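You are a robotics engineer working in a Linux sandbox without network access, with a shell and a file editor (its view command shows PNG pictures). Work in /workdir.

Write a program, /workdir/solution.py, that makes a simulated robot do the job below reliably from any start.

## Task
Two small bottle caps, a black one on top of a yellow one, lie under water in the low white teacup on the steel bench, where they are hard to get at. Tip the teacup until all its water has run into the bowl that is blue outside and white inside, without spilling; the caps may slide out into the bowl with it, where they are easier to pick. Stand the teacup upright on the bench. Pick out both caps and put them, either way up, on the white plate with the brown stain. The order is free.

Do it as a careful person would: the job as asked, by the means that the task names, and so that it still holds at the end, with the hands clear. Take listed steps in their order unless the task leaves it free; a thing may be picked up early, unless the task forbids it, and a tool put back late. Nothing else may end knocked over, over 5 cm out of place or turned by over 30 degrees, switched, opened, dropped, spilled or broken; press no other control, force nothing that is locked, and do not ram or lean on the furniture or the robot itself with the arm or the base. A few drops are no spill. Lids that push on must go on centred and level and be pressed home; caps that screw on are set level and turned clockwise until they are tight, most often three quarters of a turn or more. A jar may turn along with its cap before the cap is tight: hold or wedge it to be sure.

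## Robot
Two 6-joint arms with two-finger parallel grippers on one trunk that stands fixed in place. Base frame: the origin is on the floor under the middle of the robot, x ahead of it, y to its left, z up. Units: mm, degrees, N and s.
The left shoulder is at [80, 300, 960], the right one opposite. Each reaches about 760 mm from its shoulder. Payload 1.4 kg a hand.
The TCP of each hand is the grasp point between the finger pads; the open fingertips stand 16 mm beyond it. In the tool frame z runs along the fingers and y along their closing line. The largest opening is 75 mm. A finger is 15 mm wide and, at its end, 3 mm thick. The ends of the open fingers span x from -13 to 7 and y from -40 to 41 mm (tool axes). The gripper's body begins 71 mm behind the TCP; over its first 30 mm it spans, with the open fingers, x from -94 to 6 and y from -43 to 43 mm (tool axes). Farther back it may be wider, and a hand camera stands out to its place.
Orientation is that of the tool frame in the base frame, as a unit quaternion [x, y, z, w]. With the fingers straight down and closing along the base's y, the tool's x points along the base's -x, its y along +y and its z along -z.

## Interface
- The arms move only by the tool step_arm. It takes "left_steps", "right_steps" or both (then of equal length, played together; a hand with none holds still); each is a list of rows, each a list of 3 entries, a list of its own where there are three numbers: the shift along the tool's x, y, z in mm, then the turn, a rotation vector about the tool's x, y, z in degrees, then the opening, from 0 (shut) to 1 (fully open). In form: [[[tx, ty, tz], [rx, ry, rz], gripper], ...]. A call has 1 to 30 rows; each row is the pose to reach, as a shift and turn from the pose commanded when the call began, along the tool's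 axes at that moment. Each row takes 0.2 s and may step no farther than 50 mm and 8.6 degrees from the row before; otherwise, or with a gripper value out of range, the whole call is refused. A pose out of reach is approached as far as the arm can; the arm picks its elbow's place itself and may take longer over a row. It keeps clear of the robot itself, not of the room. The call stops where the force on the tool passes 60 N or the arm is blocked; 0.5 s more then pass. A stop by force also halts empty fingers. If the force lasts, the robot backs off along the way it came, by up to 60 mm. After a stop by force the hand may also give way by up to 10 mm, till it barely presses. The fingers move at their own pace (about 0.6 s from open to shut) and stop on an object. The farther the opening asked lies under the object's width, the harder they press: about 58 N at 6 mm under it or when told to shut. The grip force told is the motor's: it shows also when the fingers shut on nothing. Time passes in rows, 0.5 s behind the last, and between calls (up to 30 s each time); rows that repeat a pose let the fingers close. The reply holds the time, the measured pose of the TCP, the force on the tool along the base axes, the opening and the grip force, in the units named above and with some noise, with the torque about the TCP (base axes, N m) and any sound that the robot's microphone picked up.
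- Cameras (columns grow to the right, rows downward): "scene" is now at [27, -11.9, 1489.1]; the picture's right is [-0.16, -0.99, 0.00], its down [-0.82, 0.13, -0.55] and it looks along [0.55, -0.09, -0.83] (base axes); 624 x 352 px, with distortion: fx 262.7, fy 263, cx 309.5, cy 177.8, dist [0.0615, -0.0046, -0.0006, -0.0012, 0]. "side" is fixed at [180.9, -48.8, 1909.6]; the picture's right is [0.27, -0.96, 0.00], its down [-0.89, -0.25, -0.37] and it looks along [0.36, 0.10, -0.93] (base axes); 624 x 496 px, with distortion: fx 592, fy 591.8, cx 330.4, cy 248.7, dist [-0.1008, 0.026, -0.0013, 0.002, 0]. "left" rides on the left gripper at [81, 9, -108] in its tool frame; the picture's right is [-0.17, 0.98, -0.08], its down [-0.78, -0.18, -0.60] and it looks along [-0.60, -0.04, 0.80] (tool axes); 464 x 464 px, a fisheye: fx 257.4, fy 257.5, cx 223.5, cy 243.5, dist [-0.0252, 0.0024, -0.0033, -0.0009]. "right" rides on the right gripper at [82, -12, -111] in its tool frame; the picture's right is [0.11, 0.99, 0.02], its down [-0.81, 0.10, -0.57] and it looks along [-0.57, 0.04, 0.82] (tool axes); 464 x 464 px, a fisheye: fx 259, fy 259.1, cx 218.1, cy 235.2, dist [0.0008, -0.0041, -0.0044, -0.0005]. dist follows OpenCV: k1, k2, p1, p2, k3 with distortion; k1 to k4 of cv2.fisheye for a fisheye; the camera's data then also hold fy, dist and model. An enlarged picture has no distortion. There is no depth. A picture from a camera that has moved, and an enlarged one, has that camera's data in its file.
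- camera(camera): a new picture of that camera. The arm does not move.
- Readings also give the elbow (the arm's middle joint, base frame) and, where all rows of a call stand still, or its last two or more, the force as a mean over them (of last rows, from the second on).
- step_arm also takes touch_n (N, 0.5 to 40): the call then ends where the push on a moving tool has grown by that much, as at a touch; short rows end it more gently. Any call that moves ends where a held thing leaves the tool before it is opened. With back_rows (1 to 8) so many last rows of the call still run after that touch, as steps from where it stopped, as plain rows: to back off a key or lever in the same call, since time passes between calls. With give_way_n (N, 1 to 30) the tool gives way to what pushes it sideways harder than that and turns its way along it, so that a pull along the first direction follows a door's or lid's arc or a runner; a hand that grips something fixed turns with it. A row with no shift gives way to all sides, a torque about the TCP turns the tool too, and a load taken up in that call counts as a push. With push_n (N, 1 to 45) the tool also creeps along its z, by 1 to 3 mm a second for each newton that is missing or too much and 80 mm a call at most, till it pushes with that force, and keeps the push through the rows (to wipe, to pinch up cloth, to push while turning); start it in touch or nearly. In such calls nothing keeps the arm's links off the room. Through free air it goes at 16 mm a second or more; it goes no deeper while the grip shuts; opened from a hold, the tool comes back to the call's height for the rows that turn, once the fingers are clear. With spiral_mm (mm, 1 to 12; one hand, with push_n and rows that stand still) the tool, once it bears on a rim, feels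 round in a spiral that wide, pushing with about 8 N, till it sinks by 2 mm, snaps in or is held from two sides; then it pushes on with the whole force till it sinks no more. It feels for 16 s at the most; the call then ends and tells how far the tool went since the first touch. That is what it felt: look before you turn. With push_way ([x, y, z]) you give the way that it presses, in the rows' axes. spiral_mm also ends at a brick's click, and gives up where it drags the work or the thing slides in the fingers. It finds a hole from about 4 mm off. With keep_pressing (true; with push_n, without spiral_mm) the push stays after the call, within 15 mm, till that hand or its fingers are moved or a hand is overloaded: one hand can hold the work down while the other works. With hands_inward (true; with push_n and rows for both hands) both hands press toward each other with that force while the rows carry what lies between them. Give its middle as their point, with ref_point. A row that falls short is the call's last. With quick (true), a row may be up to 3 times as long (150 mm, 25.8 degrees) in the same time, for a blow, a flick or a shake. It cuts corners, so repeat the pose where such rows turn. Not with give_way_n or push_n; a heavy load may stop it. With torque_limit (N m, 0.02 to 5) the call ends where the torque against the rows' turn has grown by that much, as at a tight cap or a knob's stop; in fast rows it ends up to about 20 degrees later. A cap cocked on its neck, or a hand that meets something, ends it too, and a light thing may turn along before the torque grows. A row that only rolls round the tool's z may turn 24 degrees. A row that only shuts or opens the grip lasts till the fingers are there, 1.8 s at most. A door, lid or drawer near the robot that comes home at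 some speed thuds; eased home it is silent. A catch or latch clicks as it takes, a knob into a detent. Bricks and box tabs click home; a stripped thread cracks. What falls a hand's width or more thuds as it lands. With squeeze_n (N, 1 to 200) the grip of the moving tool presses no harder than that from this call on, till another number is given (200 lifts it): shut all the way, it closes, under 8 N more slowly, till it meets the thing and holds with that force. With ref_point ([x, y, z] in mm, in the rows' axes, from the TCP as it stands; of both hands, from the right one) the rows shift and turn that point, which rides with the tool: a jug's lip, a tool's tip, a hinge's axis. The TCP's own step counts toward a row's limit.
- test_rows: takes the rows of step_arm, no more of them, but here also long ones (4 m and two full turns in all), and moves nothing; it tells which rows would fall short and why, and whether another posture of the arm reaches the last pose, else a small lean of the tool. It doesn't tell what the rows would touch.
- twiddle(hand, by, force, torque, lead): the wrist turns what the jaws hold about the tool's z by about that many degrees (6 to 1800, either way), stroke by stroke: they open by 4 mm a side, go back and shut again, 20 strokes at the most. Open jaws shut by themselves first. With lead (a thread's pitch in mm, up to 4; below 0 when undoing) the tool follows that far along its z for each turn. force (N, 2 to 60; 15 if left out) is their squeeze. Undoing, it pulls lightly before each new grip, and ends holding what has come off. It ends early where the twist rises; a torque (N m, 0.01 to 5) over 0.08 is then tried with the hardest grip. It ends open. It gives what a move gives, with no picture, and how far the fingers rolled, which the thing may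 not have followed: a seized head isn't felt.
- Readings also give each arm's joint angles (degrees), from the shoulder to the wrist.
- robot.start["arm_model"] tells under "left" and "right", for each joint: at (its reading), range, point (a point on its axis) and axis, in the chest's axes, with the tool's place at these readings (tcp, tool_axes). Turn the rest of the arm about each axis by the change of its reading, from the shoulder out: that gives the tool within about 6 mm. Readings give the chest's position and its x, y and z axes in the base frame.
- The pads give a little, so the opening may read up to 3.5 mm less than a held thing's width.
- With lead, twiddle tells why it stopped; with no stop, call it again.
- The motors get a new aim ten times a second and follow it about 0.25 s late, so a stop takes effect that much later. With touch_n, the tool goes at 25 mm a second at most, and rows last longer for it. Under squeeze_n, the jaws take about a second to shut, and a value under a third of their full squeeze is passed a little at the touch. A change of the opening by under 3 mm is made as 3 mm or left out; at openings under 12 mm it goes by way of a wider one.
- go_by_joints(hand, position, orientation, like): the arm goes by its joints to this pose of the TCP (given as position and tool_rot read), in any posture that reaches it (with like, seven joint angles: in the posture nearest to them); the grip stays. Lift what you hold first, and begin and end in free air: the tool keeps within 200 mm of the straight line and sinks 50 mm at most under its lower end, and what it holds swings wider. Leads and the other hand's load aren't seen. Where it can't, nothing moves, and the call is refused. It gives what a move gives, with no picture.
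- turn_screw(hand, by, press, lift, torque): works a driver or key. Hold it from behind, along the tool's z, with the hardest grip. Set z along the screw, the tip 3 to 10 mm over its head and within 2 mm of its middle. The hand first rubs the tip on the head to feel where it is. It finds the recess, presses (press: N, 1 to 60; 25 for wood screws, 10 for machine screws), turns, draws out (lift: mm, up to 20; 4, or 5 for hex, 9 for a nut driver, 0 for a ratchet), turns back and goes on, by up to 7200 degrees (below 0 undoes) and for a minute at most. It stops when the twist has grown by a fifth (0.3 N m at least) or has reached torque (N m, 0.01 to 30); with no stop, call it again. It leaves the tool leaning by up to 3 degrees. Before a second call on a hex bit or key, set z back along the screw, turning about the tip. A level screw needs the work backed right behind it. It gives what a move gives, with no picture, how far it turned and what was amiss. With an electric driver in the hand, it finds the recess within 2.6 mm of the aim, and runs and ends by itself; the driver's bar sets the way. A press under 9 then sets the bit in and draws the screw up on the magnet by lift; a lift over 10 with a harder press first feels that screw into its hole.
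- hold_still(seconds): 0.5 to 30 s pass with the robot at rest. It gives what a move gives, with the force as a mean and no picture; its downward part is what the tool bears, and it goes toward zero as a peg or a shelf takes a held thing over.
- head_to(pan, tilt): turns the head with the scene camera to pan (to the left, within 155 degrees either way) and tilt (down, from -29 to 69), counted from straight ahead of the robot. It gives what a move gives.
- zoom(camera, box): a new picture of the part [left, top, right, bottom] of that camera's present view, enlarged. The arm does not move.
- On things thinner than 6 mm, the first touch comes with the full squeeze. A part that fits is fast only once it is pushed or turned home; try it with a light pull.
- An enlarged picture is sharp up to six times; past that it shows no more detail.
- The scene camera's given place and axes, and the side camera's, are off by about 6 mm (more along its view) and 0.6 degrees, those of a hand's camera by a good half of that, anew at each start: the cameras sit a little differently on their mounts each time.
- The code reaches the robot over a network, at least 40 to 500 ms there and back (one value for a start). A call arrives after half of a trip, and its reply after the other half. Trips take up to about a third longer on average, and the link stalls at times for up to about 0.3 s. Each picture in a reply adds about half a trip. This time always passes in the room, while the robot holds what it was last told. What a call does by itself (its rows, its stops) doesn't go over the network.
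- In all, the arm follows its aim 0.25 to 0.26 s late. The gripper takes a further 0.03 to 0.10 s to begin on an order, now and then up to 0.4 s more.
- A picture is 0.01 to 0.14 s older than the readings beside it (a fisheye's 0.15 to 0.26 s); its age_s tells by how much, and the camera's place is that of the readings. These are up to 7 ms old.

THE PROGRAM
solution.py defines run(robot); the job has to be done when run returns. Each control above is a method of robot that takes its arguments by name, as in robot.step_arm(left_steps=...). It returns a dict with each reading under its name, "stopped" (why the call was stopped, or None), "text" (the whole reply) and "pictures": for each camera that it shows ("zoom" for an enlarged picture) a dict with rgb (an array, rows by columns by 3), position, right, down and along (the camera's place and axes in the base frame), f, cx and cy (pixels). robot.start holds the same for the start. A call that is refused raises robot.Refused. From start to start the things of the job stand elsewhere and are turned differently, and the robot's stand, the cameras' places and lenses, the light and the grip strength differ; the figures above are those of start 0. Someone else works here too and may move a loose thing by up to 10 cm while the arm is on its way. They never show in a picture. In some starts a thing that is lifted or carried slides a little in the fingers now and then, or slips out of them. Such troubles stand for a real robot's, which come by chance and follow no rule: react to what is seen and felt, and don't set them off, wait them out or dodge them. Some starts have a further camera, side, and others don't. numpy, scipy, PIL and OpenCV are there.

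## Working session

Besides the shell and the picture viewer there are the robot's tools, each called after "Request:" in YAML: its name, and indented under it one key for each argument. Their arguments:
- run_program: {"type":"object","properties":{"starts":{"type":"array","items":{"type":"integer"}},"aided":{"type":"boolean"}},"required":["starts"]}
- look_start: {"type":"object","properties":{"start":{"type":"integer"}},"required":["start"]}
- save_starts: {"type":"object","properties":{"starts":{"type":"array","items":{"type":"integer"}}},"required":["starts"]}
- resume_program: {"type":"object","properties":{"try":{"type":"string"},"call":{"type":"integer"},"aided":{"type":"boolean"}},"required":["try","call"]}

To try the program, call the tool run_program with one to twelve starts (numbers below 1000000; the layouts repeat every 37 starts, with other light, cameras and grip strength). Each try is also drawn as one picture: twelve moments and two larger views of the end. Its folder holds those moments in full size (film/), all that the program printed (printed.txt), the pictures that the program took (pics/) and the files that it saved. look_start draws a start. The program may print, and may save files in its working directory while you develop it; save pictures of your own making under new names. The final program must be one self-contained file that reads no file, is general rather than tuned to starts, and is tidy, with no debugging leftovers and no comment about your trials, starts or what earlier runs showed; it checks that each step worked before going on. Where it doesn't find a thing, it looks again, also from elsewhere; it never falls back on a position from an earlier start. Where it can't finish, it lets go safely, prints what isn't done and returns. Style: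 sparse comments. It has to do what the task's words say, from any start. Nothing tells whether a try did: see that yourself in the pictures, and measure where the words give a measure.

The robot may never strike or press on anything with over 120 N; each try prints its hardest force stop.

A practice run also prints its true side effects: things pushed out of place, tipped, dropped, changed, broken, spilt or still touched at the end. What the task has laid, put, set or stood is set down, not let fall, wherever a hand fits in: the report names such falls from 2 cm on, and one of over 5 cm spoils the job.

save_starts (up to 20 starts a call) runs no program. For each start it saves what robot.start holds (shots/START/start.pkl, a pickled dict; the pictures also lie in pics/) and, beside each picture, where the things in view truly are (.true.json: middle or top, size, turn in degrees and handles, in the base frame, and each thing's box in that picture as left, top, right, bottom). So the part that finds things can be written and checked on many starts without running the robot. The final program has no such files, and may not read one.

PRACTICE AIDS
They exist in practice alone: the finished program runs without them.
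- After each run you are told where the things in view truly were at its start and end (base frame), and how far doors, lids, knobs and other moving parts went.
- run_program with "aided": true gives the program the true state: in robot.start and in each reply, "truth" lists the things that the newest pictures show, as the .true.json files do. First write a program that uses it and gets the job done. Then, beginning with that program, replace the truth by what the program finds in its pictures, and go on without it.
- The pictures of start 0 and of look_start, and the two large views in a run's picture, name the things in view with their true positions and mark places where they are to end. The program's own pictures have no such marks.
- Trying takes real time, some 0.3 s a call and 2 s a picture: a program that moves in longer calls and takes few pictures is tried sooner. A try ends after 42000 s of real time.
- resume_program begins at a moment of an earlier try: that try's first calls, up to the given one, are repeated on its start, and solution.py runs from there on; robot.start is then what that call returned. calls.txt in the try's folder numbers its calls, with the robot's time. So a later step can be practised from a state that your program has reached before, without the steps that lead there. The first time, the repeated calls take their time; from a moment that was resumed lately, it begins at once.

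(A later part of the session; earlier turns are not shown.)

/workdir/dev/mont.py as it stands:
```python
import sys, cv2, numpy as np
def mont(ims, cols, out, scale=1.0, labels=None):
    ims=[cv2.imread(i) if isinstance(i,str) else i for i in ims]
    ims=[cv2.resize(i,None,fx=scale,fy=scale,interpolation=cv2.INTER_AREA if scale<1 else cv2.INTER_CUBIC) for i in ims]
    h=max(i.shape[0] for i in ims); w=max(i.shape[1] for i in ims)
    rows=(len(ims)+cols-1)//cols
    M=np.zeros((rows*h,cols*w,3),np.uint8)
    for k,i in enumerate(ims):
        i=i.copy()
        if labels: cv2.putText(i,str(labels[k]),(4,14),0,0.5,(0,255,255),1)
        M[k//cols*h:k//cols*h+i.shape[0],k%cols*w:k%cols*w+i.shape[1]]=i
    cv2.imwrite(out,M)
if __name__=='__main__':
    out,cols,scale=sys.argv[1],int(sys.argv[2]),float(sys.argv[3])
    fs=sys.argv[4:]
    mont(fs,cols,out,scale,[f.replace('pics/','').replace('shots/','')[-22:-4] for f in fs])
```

View /tmp/a.png

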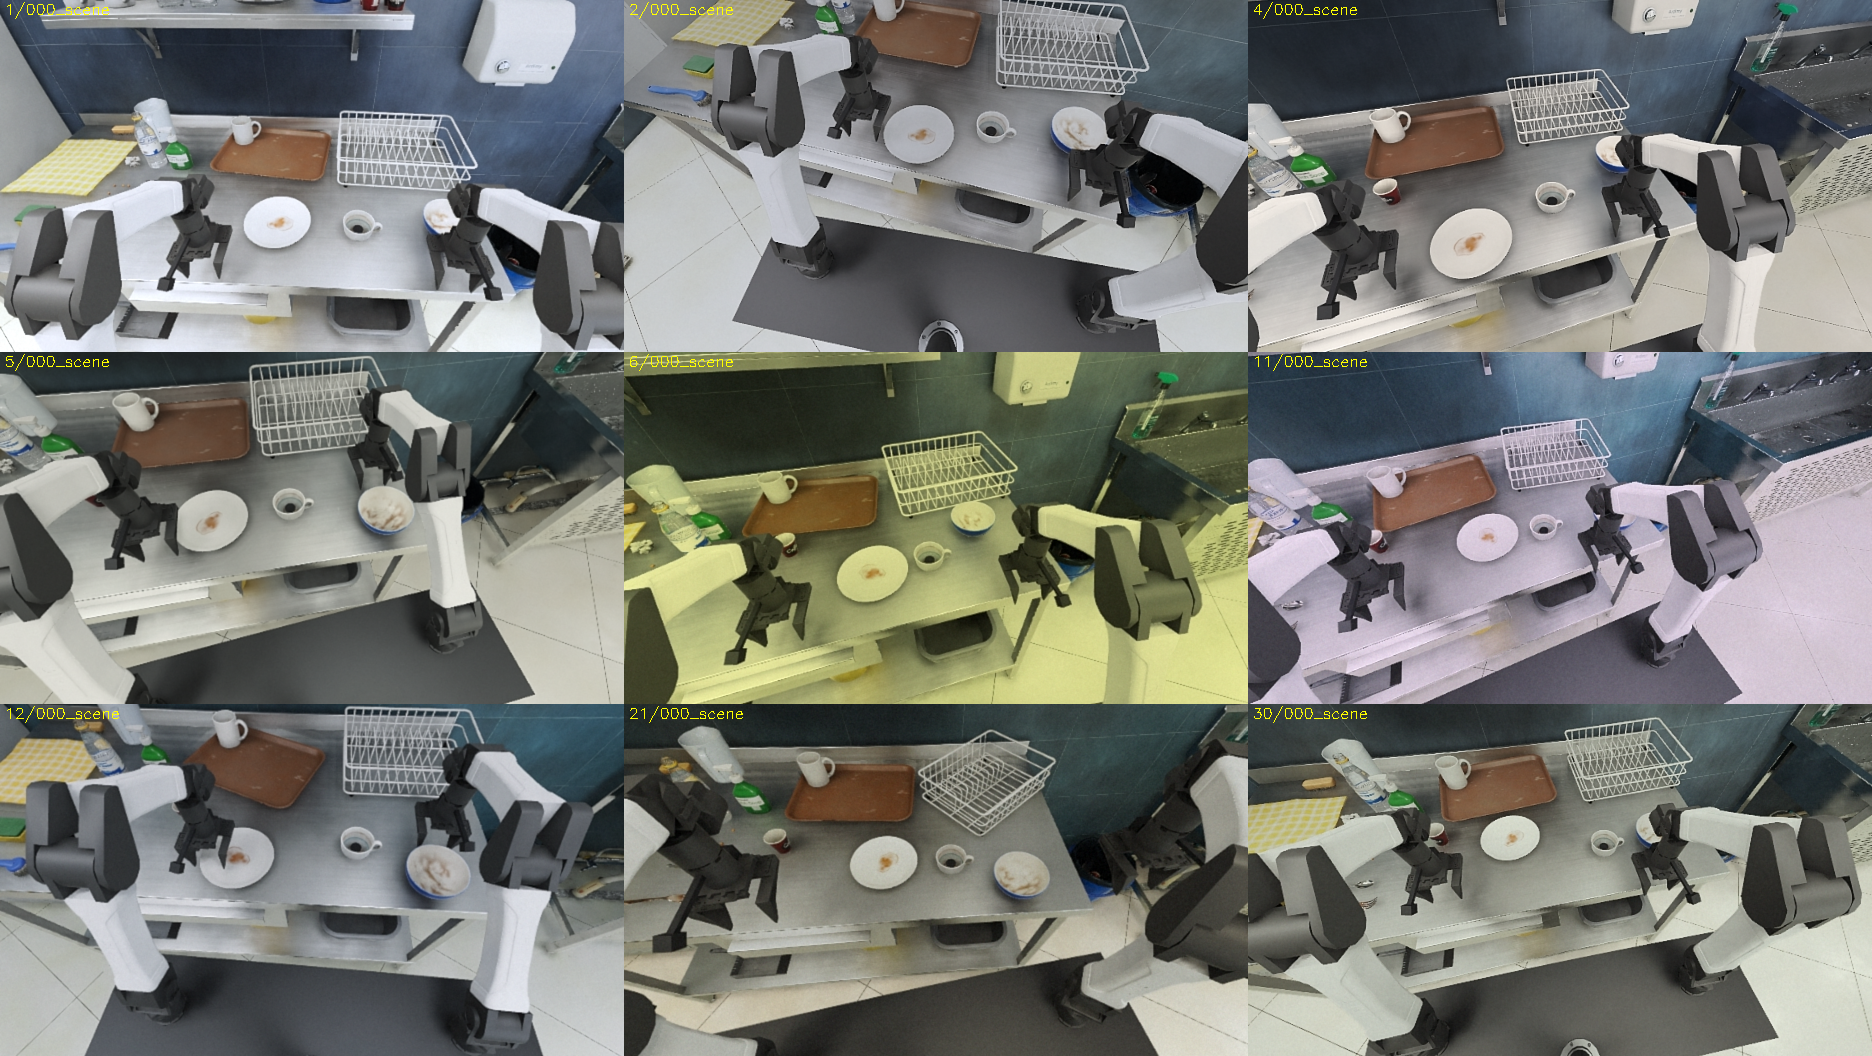

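View /tmp/b.png

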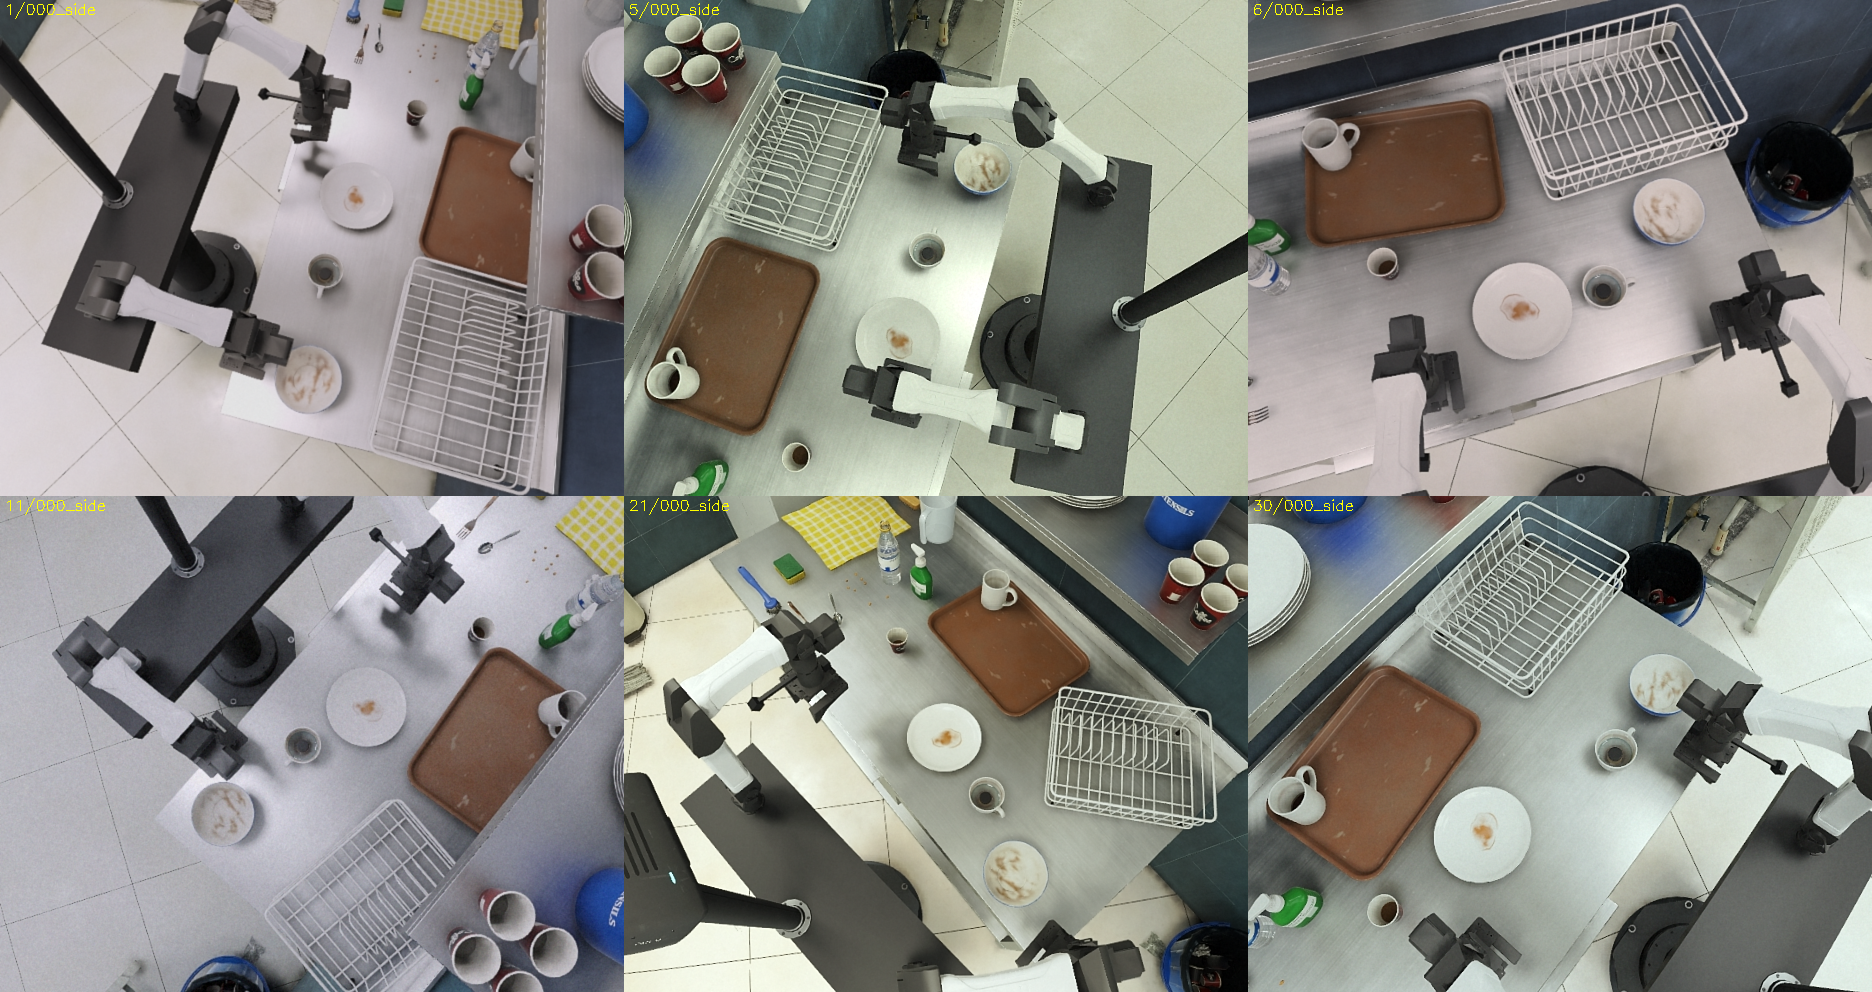

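```bash
cd /workdir; cat > solution.py <<'E'
import numpy as np, cv2, pickle
from scipy.spatial.transform import Rotation as Rot

def project(c, P):
    P=np.atleast_2d(P)-c['position']
    X=np.stack([P@c['right'],P@c['down'],P@c['along']],-1)
    x,y=X[:,0]/X[:,2],X[:,1]/X[:,2]
    d=c.get('dist')
    if d is not None and c.get('model')=='fisheye':
        r=np.hypot(X[:,0],X[:,1]); t=np.arctan2(r,X[:,2])
        td=t*(1+d[0]*t**2+d[1]*t**4+d[2]*t**6+d[3]*t**8)
        x,y=X[:,0]/r*td,X[:,1]/r*td
    elif d is not None:
        r2=x*x+y*y; k=1+d[0]*r2+d[1]*r2**2+d[4]*r2**3
        x,y=x*k+2*d[2]*x*y+d[3]*(r2+2*x*x),y*k+d[2]*(r2+2*y*y)+2*d[3]*x*y
    return np.stack([c['f']*x+c['cx'],c.get('fy',c['f'])*y+c['cy']],-1)

class Arm:
    def __init__(s,robot,side):
        s.robot=robot; s.side=side
        s.p=np.array(robot.start[side+'_position']); s.R=Rot.from_quat(robot.start[side+'_tool_rot']); s.g=1.0
    def go(s,p,R=None,g=None,v=35,w=7,**kw):
        R=s.R if R is None else R; g=s.g if g is None else g
        d=s.R.inv().apply(np.array(p)-s.p); rv=(s.R.inv()*R).as_rotvec(degrees=True)
        n=int(max(1,np.ceil(np.linalg.norm(d)/v),np.ceil(np.linalg.norm(rv)/w)))
        rows=[[list(d*k/n),list(rv*k/n),g] for k in range(1,n+1)]
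        r=s.robot.step_arm(**{s.side+'_steps':rows},**kw)
        s.p=np.array(p,float); s.R=R; s.g=g
        m=Rot.from_quat(r[s.side+'_tool_rot'])
        print(s.side,'t',r['time_s'],'cmd',s.p,'err',np.round(r[s.side+'_position']-s.p,1),np.round((m*R.inv()).as_rotvec(degrees=True),1),'F',r[s.side+'_ft_force'],r[s.side+'_joint angles'],r['stopped'],list(r['pictures']))
        return r

def run(robot):
    T={t['name']:t for t in robot.start['truth']}
    print(T.keys())
    L=Arm(robot,'left'); R=Arm(robot,'right')
    D=Rot.from_quat([0,1,0,0])
    r=R.go(R.p+[0,0,150],D); print(r['text']); print(r.keys())
    R.go([300,-450,1050],D)
    L.go(L.p+[0,0,150],D)
    L.go([300,450,1050],D)
    r=robot.head_to(pan=-10,tilt=52); print(r['text'],list(r['pictures']))
    r=robot.camera(camera='scene'); print(r['text']); c=r['pictures']['scene']
    def zoom(cam,c,P,h):
        u=project(c,np.array(P))[0]
        r=robot.zoom(camera=cam,box=[int(u[0]-h),int(u[1]-h),int(u[0]+h),int(u[1]+h)])
        z=r['pictures']['zoom']
        print(r['text'][:300],{a:(b if a!='rgb' else b.shape) for a,b in z.items()})
    zoom('scene',c,T['used teacup']['centre'],30)
    zoom('scene',c,T['used bowl']['centre'],40)
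    zoom('scene',c,T['used plate']['centre'],50)
    zoom('side',robot.start['pictures']['side'],T['used teacup']['centre'],40)
    r=robot.zoom(camera='scene',box=[150,80,470,260]); print({a:(b if a!='rgb' else b.shape) for a,b in r['pictures']['zoom'].items()})
    cup=np.array(T['used teacup']['centre'])
    R.go(cup+[0,0,130],D)
    R.go(cup+[40,10,70],D)
    robot.camera(camera='right')
    robot.camera(camera='scene')
    b=np.array(T['used bowl']['centre'])
    R.go(b+[40,10,90],D)
    robot.camera(camera='right')
    R.go([450,-150,1150],Rot.from_euler('y',-60,degrees=True)*D)
    R.go([420,-50,1200],Rot.from_euler('z',70,degrees=True)*Rot.from_euler('y',-90,degrees=True)*D)
    zoom('scene',c,R.p+[-20,-60,0],90)
    zoom('side',robot.start['pictures']['side'],R.p+[-20,-60,0],120)
    R.go(R.p,R.R*Rot.from_euler('z',90,degrees=True))
    zoom('scene',c,R.p+[-20,-60,0],90)
    zoom('side',robot.start['pictures']['side'],R.p+[-20,-60,0],120)
    R.go(R.p,g=0)
    zoom('scene',c,R.p+[-20,-60,0],90)
    zoom('side',robot.start['pictures']['side'],R.p+[-20,-60,0],120)
    robot.camera(camera='right')
E
```

```text
(no output)
```

Request:
run_program:
  starts: [0]
  aided: true

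```text
start 0: the program ran to its end; ended at 24 s after 28 calls; force stops 0; side effects: none; picture: runs/003_start0/film.png
truly, at the start (base frame, mm): used teacup middle [533.0, -52.0, 882.0], turned -84.0 degrees; used bowl middle [540.0, -223.0, 885.0], turned 98.0 degrees; steel bench top top [694.0, 401.0, 851.0], turned -84.0 degrees; drink bottle cap middle [531.0, -40.0, 877.0], turned -84.0 degrees; used plate middle [471.0, 267.0, 861.0], turned -48.0 degrees; steel bench drawer middle [526.0, 382.0, 709.0], slid to 0.0 (shut 0.0, open 605.0); used paper cup middle [599.0, 400.0, 880.0], turned -110.0 degrees; used teaspoon middle [472.0, 684.0, 858.0], turned -89.0 degrees; used fork middle [394.0, 730.0, 862.0], turned -84.0 degrees
truly, at the end (base frame, mm): used teacup middle [533.0, -52.0, 882.0], turned -84.0 degrees; used bowl middle [540.0, -223.0, 885.0], turned 98.0 degrees; steel bench top top [694.0, 401.0, 851.0], turned -84.0 degrees; drink bottle cap middle [531.0, -40.0, 877.0], turned -84.0 degrees; used plate middle [471.0, 267.0, 861.0], turned -48.0 degrees; used paper cup middle [599.0, 400.0, 880.0], turned -110.0 degrees; steel bench drawer middle [526.0, 382.0, 709.0], slid to 0.0 (shut 0.0, open 605.0); used teaspoon middle [472.0, 684.0, 858.0], turned -89.0 degrees
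truly, parts that move: steel bench drawer slides from 0 (shut) to 605 (open) mm: 0 at the start, 0 to 0 on the way, 0 at the end
[2.6, 1.4, 1.4] [-14.1, 43.6, 0.0, 47.8, 87.5, 89.8, -14.0] None []
right t 15.8 cmd [ 450. -150. 1150.] err [-129.4 -196.9  -13. ] [-0.1 -0.7  0.1] F [1.4, 1.1, 3.0] [-18.9, -36.9, 0.0, 111.3, 46.3, 73.6, -9.6] None []
right t 18.2 cmd [ 420.  -50. 1200.] err [-122.7 -218.6  -29.3] [ -4.4   5.1 -15.9] F [-1.9, 3.1, -3.5] [-34.6, -20.0, 0.0, 101.0, 88.5, 6.4, -77.0] None []
1.98 times; it has an f, cx and cy of its own {'position': array([  31.5,  -13.7, 1494.7]), 'right': array([-0.1742, -0.9847,  0.    ]), 'down': array([-0.7768,  0.1374, -0.6146]), 'along': array([ 0.6052, -0.1071, -0.7888]), 'f': 521.4, 'cx': 279.7, 'cy': 306.1, 'age_s': 0.101, 'rgb': (350, 624, 3)}
2.03 times; it has an f, cx and cy of its own {'position': array([ 180.9,  -48.8, 1909.6]), 'right': array([ 0.2665, -0.9638,  0.    ]), 'down': array([-0.8939, -0.2472, -0.374 ]), 'along': array([ 0.3605,  0.0997, -0.9274]), 'f': 1199.6, 'cx': 115.9, 'cy': 107.8, 'age_s': 0.092, 'rgb': (497, 624, 3)}
right t 21.8 cmd [ 420.  -50. 1200.] err [-121.2 -218.   -26.9] [ -4.4   5.  -15.5] F [1.2, -3.1, 1.6] [-35.7, -10.1, 0.0, 103.9, 87.9, 6.2, 0.7] None []
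1.98 times; it has an f, cx and cy of its own {'position': array([  31.4,  -13.7, 1494.7]), 'right': array([-0.1742, -0.9847,  0.    ]), 'down': array([-0.7768,  0.1374, -0.6146]), 'along': array([ 0.6052, -0.1071, -0.7888]), 'f': 521.4, 'cx': 279.7, 'cy': 306.1, 'age_s': 0.098, 'rgb': (350, 624, 3)}
2.03 times; it has an f, cx and cy of its own {'position': array([ 180.9,  -48.8, 1909.6]), 'right': array([ 0.2665, -0.9638,  0.    ]), 'down': array([-0.8939, -0.2472, -0.374 ]), 'along': array([ 0.3605,  0.0997, -0.9274]), 'f': 1199.6, 'cx': 115.9, 'cy': 107.8, 'age_s': 0.076, 'rgb': (497, 624, 3)}
right t 23.3 cmd [ 420.  -50. 1200.] err [-119.7 -218.6  -27. ] [ -4.2   5.3 -15.7] F [1.1, -1.2, 1.0] [-35.7, -10.2, 0.0, 104.1, 86.6, 6.2, 2.1] None []
1.98 times; it has an f, cx and cy of its own {'position': array([  31.4,  -13.7, 1494.7]), 'right': array([-0.1742, -0.9847,  0.    ]), 'down': array([-0.7768,  0.1374, -0.6146]), 'along': array([ 0.6052, -0.1071, -0.7888]), 'f': 521.4, 'cx': 279.7, 'cy': 306.1, 'age_s': 0.106, 'rgb': (350, 624, 3)}
2.03 times; it has an f, cx and cy of its own {'position': array([ 180.9,  -48.8, 1909.6]), 'right': array([ 0.2665, -0.9638,  0.    ]), 'down': array([-0.8939, -0.2472, -0.374 ]), 'along': array([ 0.3605,  0.0997, -0.9274]), 'f': 1199.6, 'cx': 115.9, 'cy': 107.8, 'age_s': 0.097, 'rgb': (497, 624, 3)}
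```

```bash
cd /workdir; ls runs runs/003_start0 runs/003_start0/*/; cut -c1-420 runs/003_start0/printed.txt | head -80; cut -c1-200 runs/003_start0/calls.txt
```

```text
runs:
003_start0

runs/003_start0:
calls.txt
film
film.png
pics
printed.txt
solution.py

runs/003_start0/film/:
00_0s.png
01_6s.png
02_6s.png
03_7s.png
04_7s.png
05_12s.png
06_12s.png
07_18s.png
08_18s.png
09_23s.png
10_23s.png
11_24s.png

runs/003_start0/pics/:
000_left.json
000_left.png
000_right.json
000_right.png
000_scene.json
000_scene.png
000_side.json
000_side.png
007_scene.json
007_scene.png
008_zoom.json
008_zoom.png
009_zoom.json
009_zoom.png
010_zoom.json
010_zoom.png
011_zoom.json
011_zoom.png
012_zoom.json
012_zoom.png
015_right.json
015_right.png
016_scene.json
016_scene.png
018_right.json
018_right.png
022_zoom.json
022_zoom.png
023_zoom.json
023_zoom.png
025_zoom.json
025_zoom.png
026_zoom.json
026_zoom.png
029_zoom.json
029_zoom.png
030_zoom.json
030_zoom.png
031_right.json
031_right.png
dict_keys(['used teacup', 'used bowl', 'steel bench top', 'drink bottle cap', 'used plate', 'steel bench drawer', 'used paper cup', 'used teaspoon', 'used fork'])
right t 1.6 cmd [ 397.7 -297.  1035. ] err [ -1.3   0.2 -27.6] [0.3 0.  0.2] F [-2.5, -0.2, -2.5] [0.3, 25.3, 0.0, 67.2, 87.4, 89.7, 0.2] None []
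time_s: 1.6
left_position: [306.8, 301.7, 885.9]
left_tool_rot: [0.003, 1.0, 0.003, 0.004]
left_ft_force: [0.9, 0.3, 0.6]
left_ft_torque: [-0.01, 0.01, 0.01]
left_finger_gap: 75.0
left_grip_force: 0.1
left_joint angles: [-0.1, 7.8, 0.0, 118.2, 53.7, 90.4, -0.3]
left_elbow: [116.0, 299.9, 1222.0]
right_position: [396.4, -296.8, 1007.4]
right_tool_rot: [-0.002, 1.0, 0.003, 0.0]
right_ft_force: [-2.5, -0.2, -2.5]
right_ft_torque: [0.04, -0.03, 0.03]
right_finger_gap: 75.0
right_grip_force: 0.1
right_joint angles: [0.3, 25.3, 0.0, 67.2, 87.4, 89.7, 0.2]
right_elbow: [193.0, -299.0, 1198.9]
right hand out of reach, approached as far as the arm can: row 5 (row 5: joint 4 at its end (1 is at the shoulder); short by 26.0 mm and 0.0 degrees)
right joints allow a turn about the tool's z of: [120.0, -120.0]
chest position: [0.1, -0.1, 960.1]
chest axes: [[1.0, 0.0, 0.0], [0.0, 1.0, 0.0], [0.0, 0.0, 1.0]]
head pan, tilt: [-9.2, 56.3]
dict_keys(['stopped', 'text', 'time_s', 'left_position', 'left_tool_rot', 'left_ft_force', 'left_ft_torque', 'left_finger_gap', 'left_grip_force', 'left_joint angles', 'left_elbow', 'right_position', 'right_tool_rot', 'right_ft_force', 'right_ft_torque', 'right_finger_gap', 'right_grip_force', 'right_joint angles', 'right_elbow', 'right hand out of reach, approached as far as the arm can', "right joints allow a turn 
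right t 3.4 cmd [ 300. -450. 1050.] err [  0.8  -1.7 -28.7] [-0.5  0.1 -0.2] F [1.4, -0.7, 0.1] [-27.9, 11.8, 0.0, 82.2, 86.0, 90.4, -27.7] None []
left t 5.0 cmd [ 306.8  301.7 1035.9] err [-1.2 -0.1 -2.7] [ 0.5 -0.3 -0.1] F [-4.8, -1.0, -4.0] [0.0, 4.5, 0.0, 87.7, 87.4, 90.4, -0.1] None []
left t 5.8 cmd [ 300.  450. 1050.] err [   5.8 -148.4  -16.8] [ 0.5 -0.5 -0.1] F [-3.2, 0.0, -3.6] [-0.1, 4.5, 0.0, 87.7, 87.4, 90.4, -0.2] None []
time_s: 7.0
left_position: [305.8, 301.6, 1033.2]
left_tool_rot: [0.001, 1.0, 0.004, 0.004]
left_ft_force: [-3.3, 0.0, -2.0]
left_ft_torque: [0.06, -0.04, -0.02]
left_finger_gap: 75.0
left_grip_force: 0.0
left_joint angles: [-0.1, 4.5, 0.0, 87.7, 87.4, 90.4, -0.2]
left_elbow: [101.0, 300.0, 1223.0]
right_position: [300.8, -451.7, 1021.3]
right_tool_rot: [0.002, 1.0, -0.004, -0.001]
right_ft_force: [2.6, -1.2, 2.3]
right_ft_torque: [-0.05, -0.01, -0.06]
right_finger_gap: 75.0
right_grip_force: 0.2
right_joint angles: [-27.9, 11.8, 0.0, 82.2, 86.0, 90.4, -27.7]
right_elbow: [125.0, -335.0, 1218.0]
chest position: [0.1, -0.1, 960.1]
chest axes: [[1.0, 0.0, 0.0], [0.0, 1.0, 0.0], [0.0, 0.0, 1.0]]
head pan, tilt: [-10.0, 52.1] []
taken
5.85 times; it has an f, cx and cy of its own {'position': array([  31.4,  -13.7, 1494.7]), 'right': array([-0.1742, -0.9847,  0.    ]), 'down': array([-0.7768,  0.1374, -0.6146]), 'along': array([ 0.6052, -0.1071, -0.7888]), 'f': 1536.1, 'cx': 413.9, 'cy': 214.5, 'age_s': 0.098, 'rgb': (350, 624, 3)}
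4.39 times; it has an f, cx and cy of its own {'position': array([  31.4,  -13.7, 1494.7]), 'right': array([-0.1742, -0.9847,  0.    ]), 'down': array([-0.7768,  0.1374, -0.6146]), 'along': array([ 0.6052, -0.1071, -0.7888]), 'f': 1153.2, 'cx': 148.0, 'cy': 248.2, 'age_s': 0.078, 'rgb': (350, 624, 3)}
3.54 times; it has an f, cx and cy of its own {'position': array([  31.4,  -13.7, 1494.7]), 'right': array([-0.1742, -0.9847,  0.    ]), 'down': array([-0.7768,  0.1374, -0.6146]), 'along': array([ 0.6052, -0.1071, -0.7888]), 'f': 930.5, 'cx': 756.6, 'cy': 65.9, 'age_s': 0.095, 'rgb': (350, 624, 3)}
6.18 times; it has an f, cx and cy of its own {'position': array([ 180.9,  -48.8, 1909.6]), 'right': array([ 0.2665, -0.9638,  0.    ]), 'down': array([-0.8939, -0.2472, -0.374 ]), 'along': array([ 0.3605,  0.0997, -0.9274]), 'f': 3657.2, 'cx': -14.2, 'cy': 10.3, 'age_s': 0.086, 'rgb': (497, 624, 3)}
{'position': array([  31.4,  -13.7, 1494.7]), 'right': array([-0.1742, -0.9847,  0.    ]), 'down': array([-0.7768,  0.1374, -0.6146]), 'along': array([ 0.6052, -0.1071, -0.7888]), 'f': 515.4, 'cx': 310.4, 'cy': 189.9, 'age_s': 0.083, 'rgb': (350, 624, 3)}
right t 10.0 cmd [ 533.  -52. 1012.] err [-124.6 -208.8   -6.4] [ 0.7 -1.1  0.1] F [-7.5, -1.5, -2.7] [5.5, 27.7, 0.0, 63.9, 87.3, 89.4, 5.3] None []
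right t 11.2 cmd [573. -42. 952.] err [-125.7 -209.2   -4.6] [ 0.5 -0.6  0.2] F [-8.5, -1.4, -2.9] [6.3, 37.3, 0.0, 62.4, 79.8, 89.6, 6.1] None []
right t 13.2 cmd [ 580. -213.  975.] err [-124.4 -196.6  -10.7] [-0.1 -1.1 -0.1] F [2.6, 1.4, 1.4] [-14.1, 43.6, 0.0, 47.8, 87.5, 89.8, -14.0] None []
right t 15.8 cmd [ 450. -150. 1150.] err [-129.4 -196.9  -13. ] [-0.1 -0.7  0.1] F [1.4, 1.1, 3.0] [-18.9, -36.9, 0.0, 111.3, 46.3, 73.6, -9.6] None []
right t 18.2 cmd [ 420.  -50. 1200.] err [-122.7 -218.6  -29.3] [ -4.4   5.1 -15.9] F [-1.9, 3.1, -3.5] [-34.6, -20.0, 0.0, 101.0, 88.5, 6.4, -77.0] None []
1.98 times; it has an f, cx and cy of its own {'position': array([  31.5,  -13.7, 1494.7]), 'right': array([-0.1742, -0.9847,  0.    ]), 'down': array([-0.7768,  0.1374, -0.6146]), 'along': array([ 0.6052, -0.1071, -0.7888]), 'f': 521.4, 'cx': 279.7, 'cy': 306.1, 'age_s': 0.101, 'rgb': (350, 624, 3)}
2.03 times; it has an f, cx and cy of its own {'position': array([ 180.9,  -48.8, 1909.6]), 'right': array([ 0.2665, -0.9638,  0.    ]), 'down': array([-0.8939, -0.2472, -0.374 ]), 'along': array([ 0.3605,  0.0997, -0.9274]), 'f': 1199.6, 'cx': 115.9, 'cy': 107.8, 'age_s': 0.092, 'rgb': (497, 624, 3)}
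right t 21.8 cmd [ 420.  -50. 1200.] err [-121.2 -218.   -26.9] [ -4.4   5.  -15.5] F [1.2, -3.1, 1.6] [-35.7, -10.1, 0.0, 103.9, 87.9, 6.2, 0.7] None []
1.98 times; it has an f, cx and cy of its own {'position': array([  31.4,  -13.7, 1494.7]), 'right': array([-0.1742, -0.9847,  0.    ]), 'down': array([-0.7768,  0.1374, -0.6146]), 'along': array([ 0.6052, -0.1071, -0.7888]), 'f': 521.4, 'cx': 279.7, 'cy': 306.1, 'age_s': 0.098, 'rgb': (350, 624, 3)}
2.03 times; it has an f, cx and cy of its own {'position': array([ 180.9,  -48.8, 1909.6]), 'right': array([ 0.2665, -0.9638,  0.    ]), 'down': array([-0.8939, -0.2472, -0.374 ]), 'along': array([ 0.3605,  0.0997, -0.9274]), 'f': 1199.6, 'cx': 115.9, 'cy': 107.8, 'age_s': 0.076, 'rgb': (497, 624, 3)}
right t 23.3 cmd [ 420.  -50. 1200.] err [-119.7 -218.6  -27. ] [ -4.2   5.3 -15.7] F [1.1, -1.2, 1.0] [-35.7, -10.2, 0.0, 104.1, 86.6, 6.2, 2.1] None []
1.98 times; it has an f, cx and cy of its own {'position': array([  31.4,  -13.7, 1494.7]), 'right': array([-0.1742, -0.9847,  0.    ]), 'down': array([-0.7768,  0.1374, -0.6146]), 'along': array([ 0.6052, -0.1071, -0.7888]), 'f': 521.4, 'cx': 279.7, 'cy': 306.1, 'age_s': 0.106, 'rgb': (350, 624, 3)}
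2.03 times; it has an f, cx and cy of its own {'position': array([ 180.9,  -48.8, 1909.6]), 'right': array([ 0.2665, -0.9638,  0.    ]), 'down': array([-0.8939, -0.2472, -0.374 ]), 'along': array([ 0.3605,  0.0997, -0.9274]), 'f': 1199.6, 'cx': 115.9, 'cy': 107.8, 'age_s': 0.097, 'rgb': (497, 624, 3)}
1 1.6 s step_arm
2 3.4 s step_arm
3 5.0 s step_arm
4 5.8 s step_arm
5 7.0 s head_to
6 7.1 s camera
7 7.3 s zoom
8 7.4 s zoom
9 7.6 s zoom
10 7.8 s zoom
11 7.9 s zoom
12 10.0 s step_arm
13 11.2 s step_arm
14 11.3 s camera
15 11.5 s camera
16 13.2 s step_arm
17 13.3 s camera
18 15.8 s step_arm
19 18.2 s step_arm
20 18.3 s zoom
21 18.5 s zoom
22 21.8 s step_arm
23 21.9 s zoom
24 22.0 s zoom
25 23.3 s step_arm
26 23.4 s zoom
27 23.6 s zoom
28 23.8 s camera
```

View /workdir/runs/003_start0/film.png

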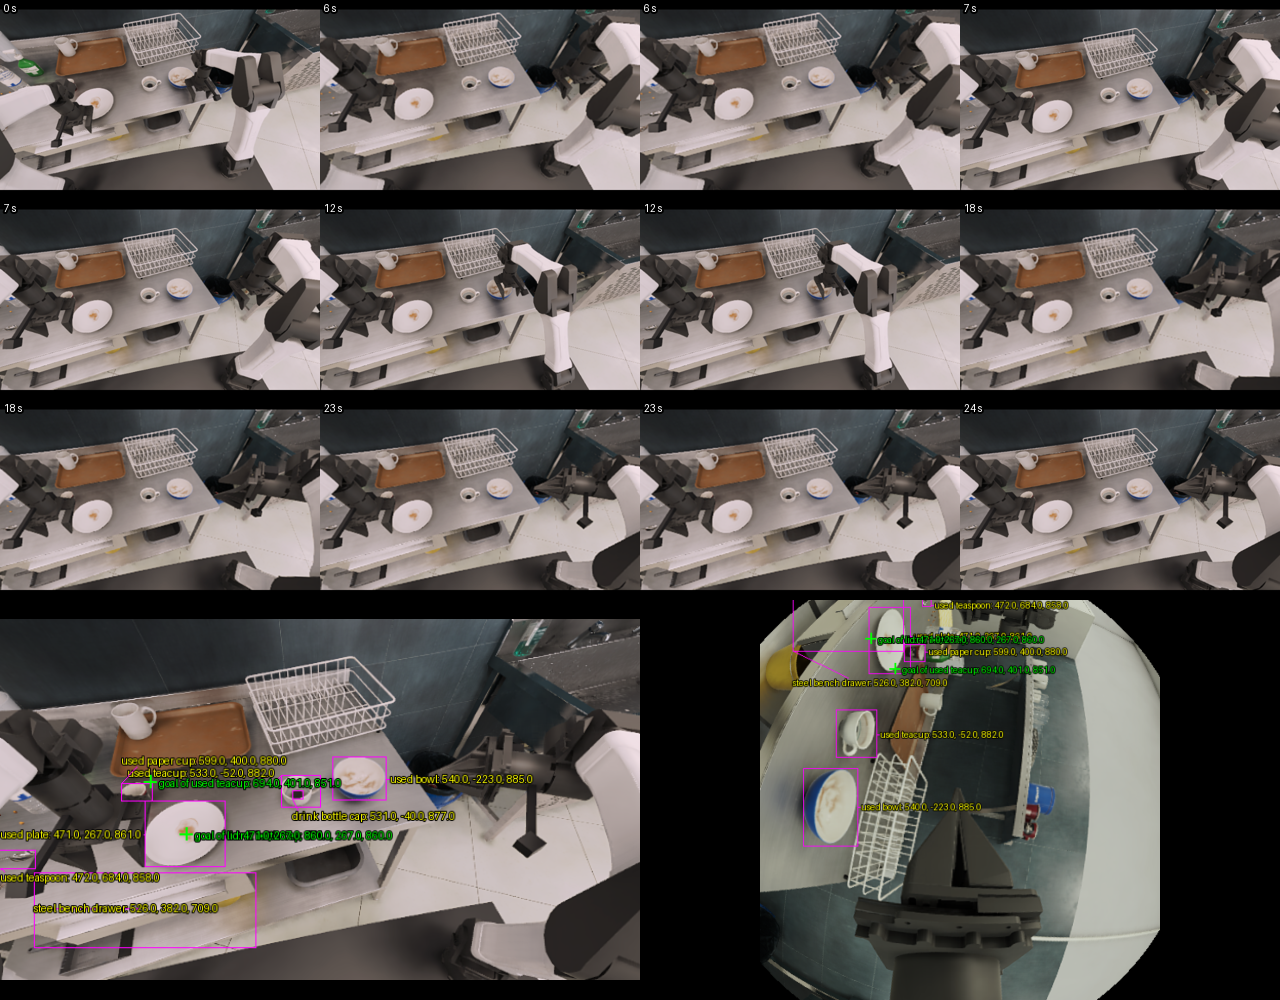

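```bash
cd /workdir/runs/003_start0; python3 ../../dev/mont.py /tmp/a.png 3 1 pics/{008,009,010,011,012}_zoom.png pics/031_right.png
```

```text
(no output)
```

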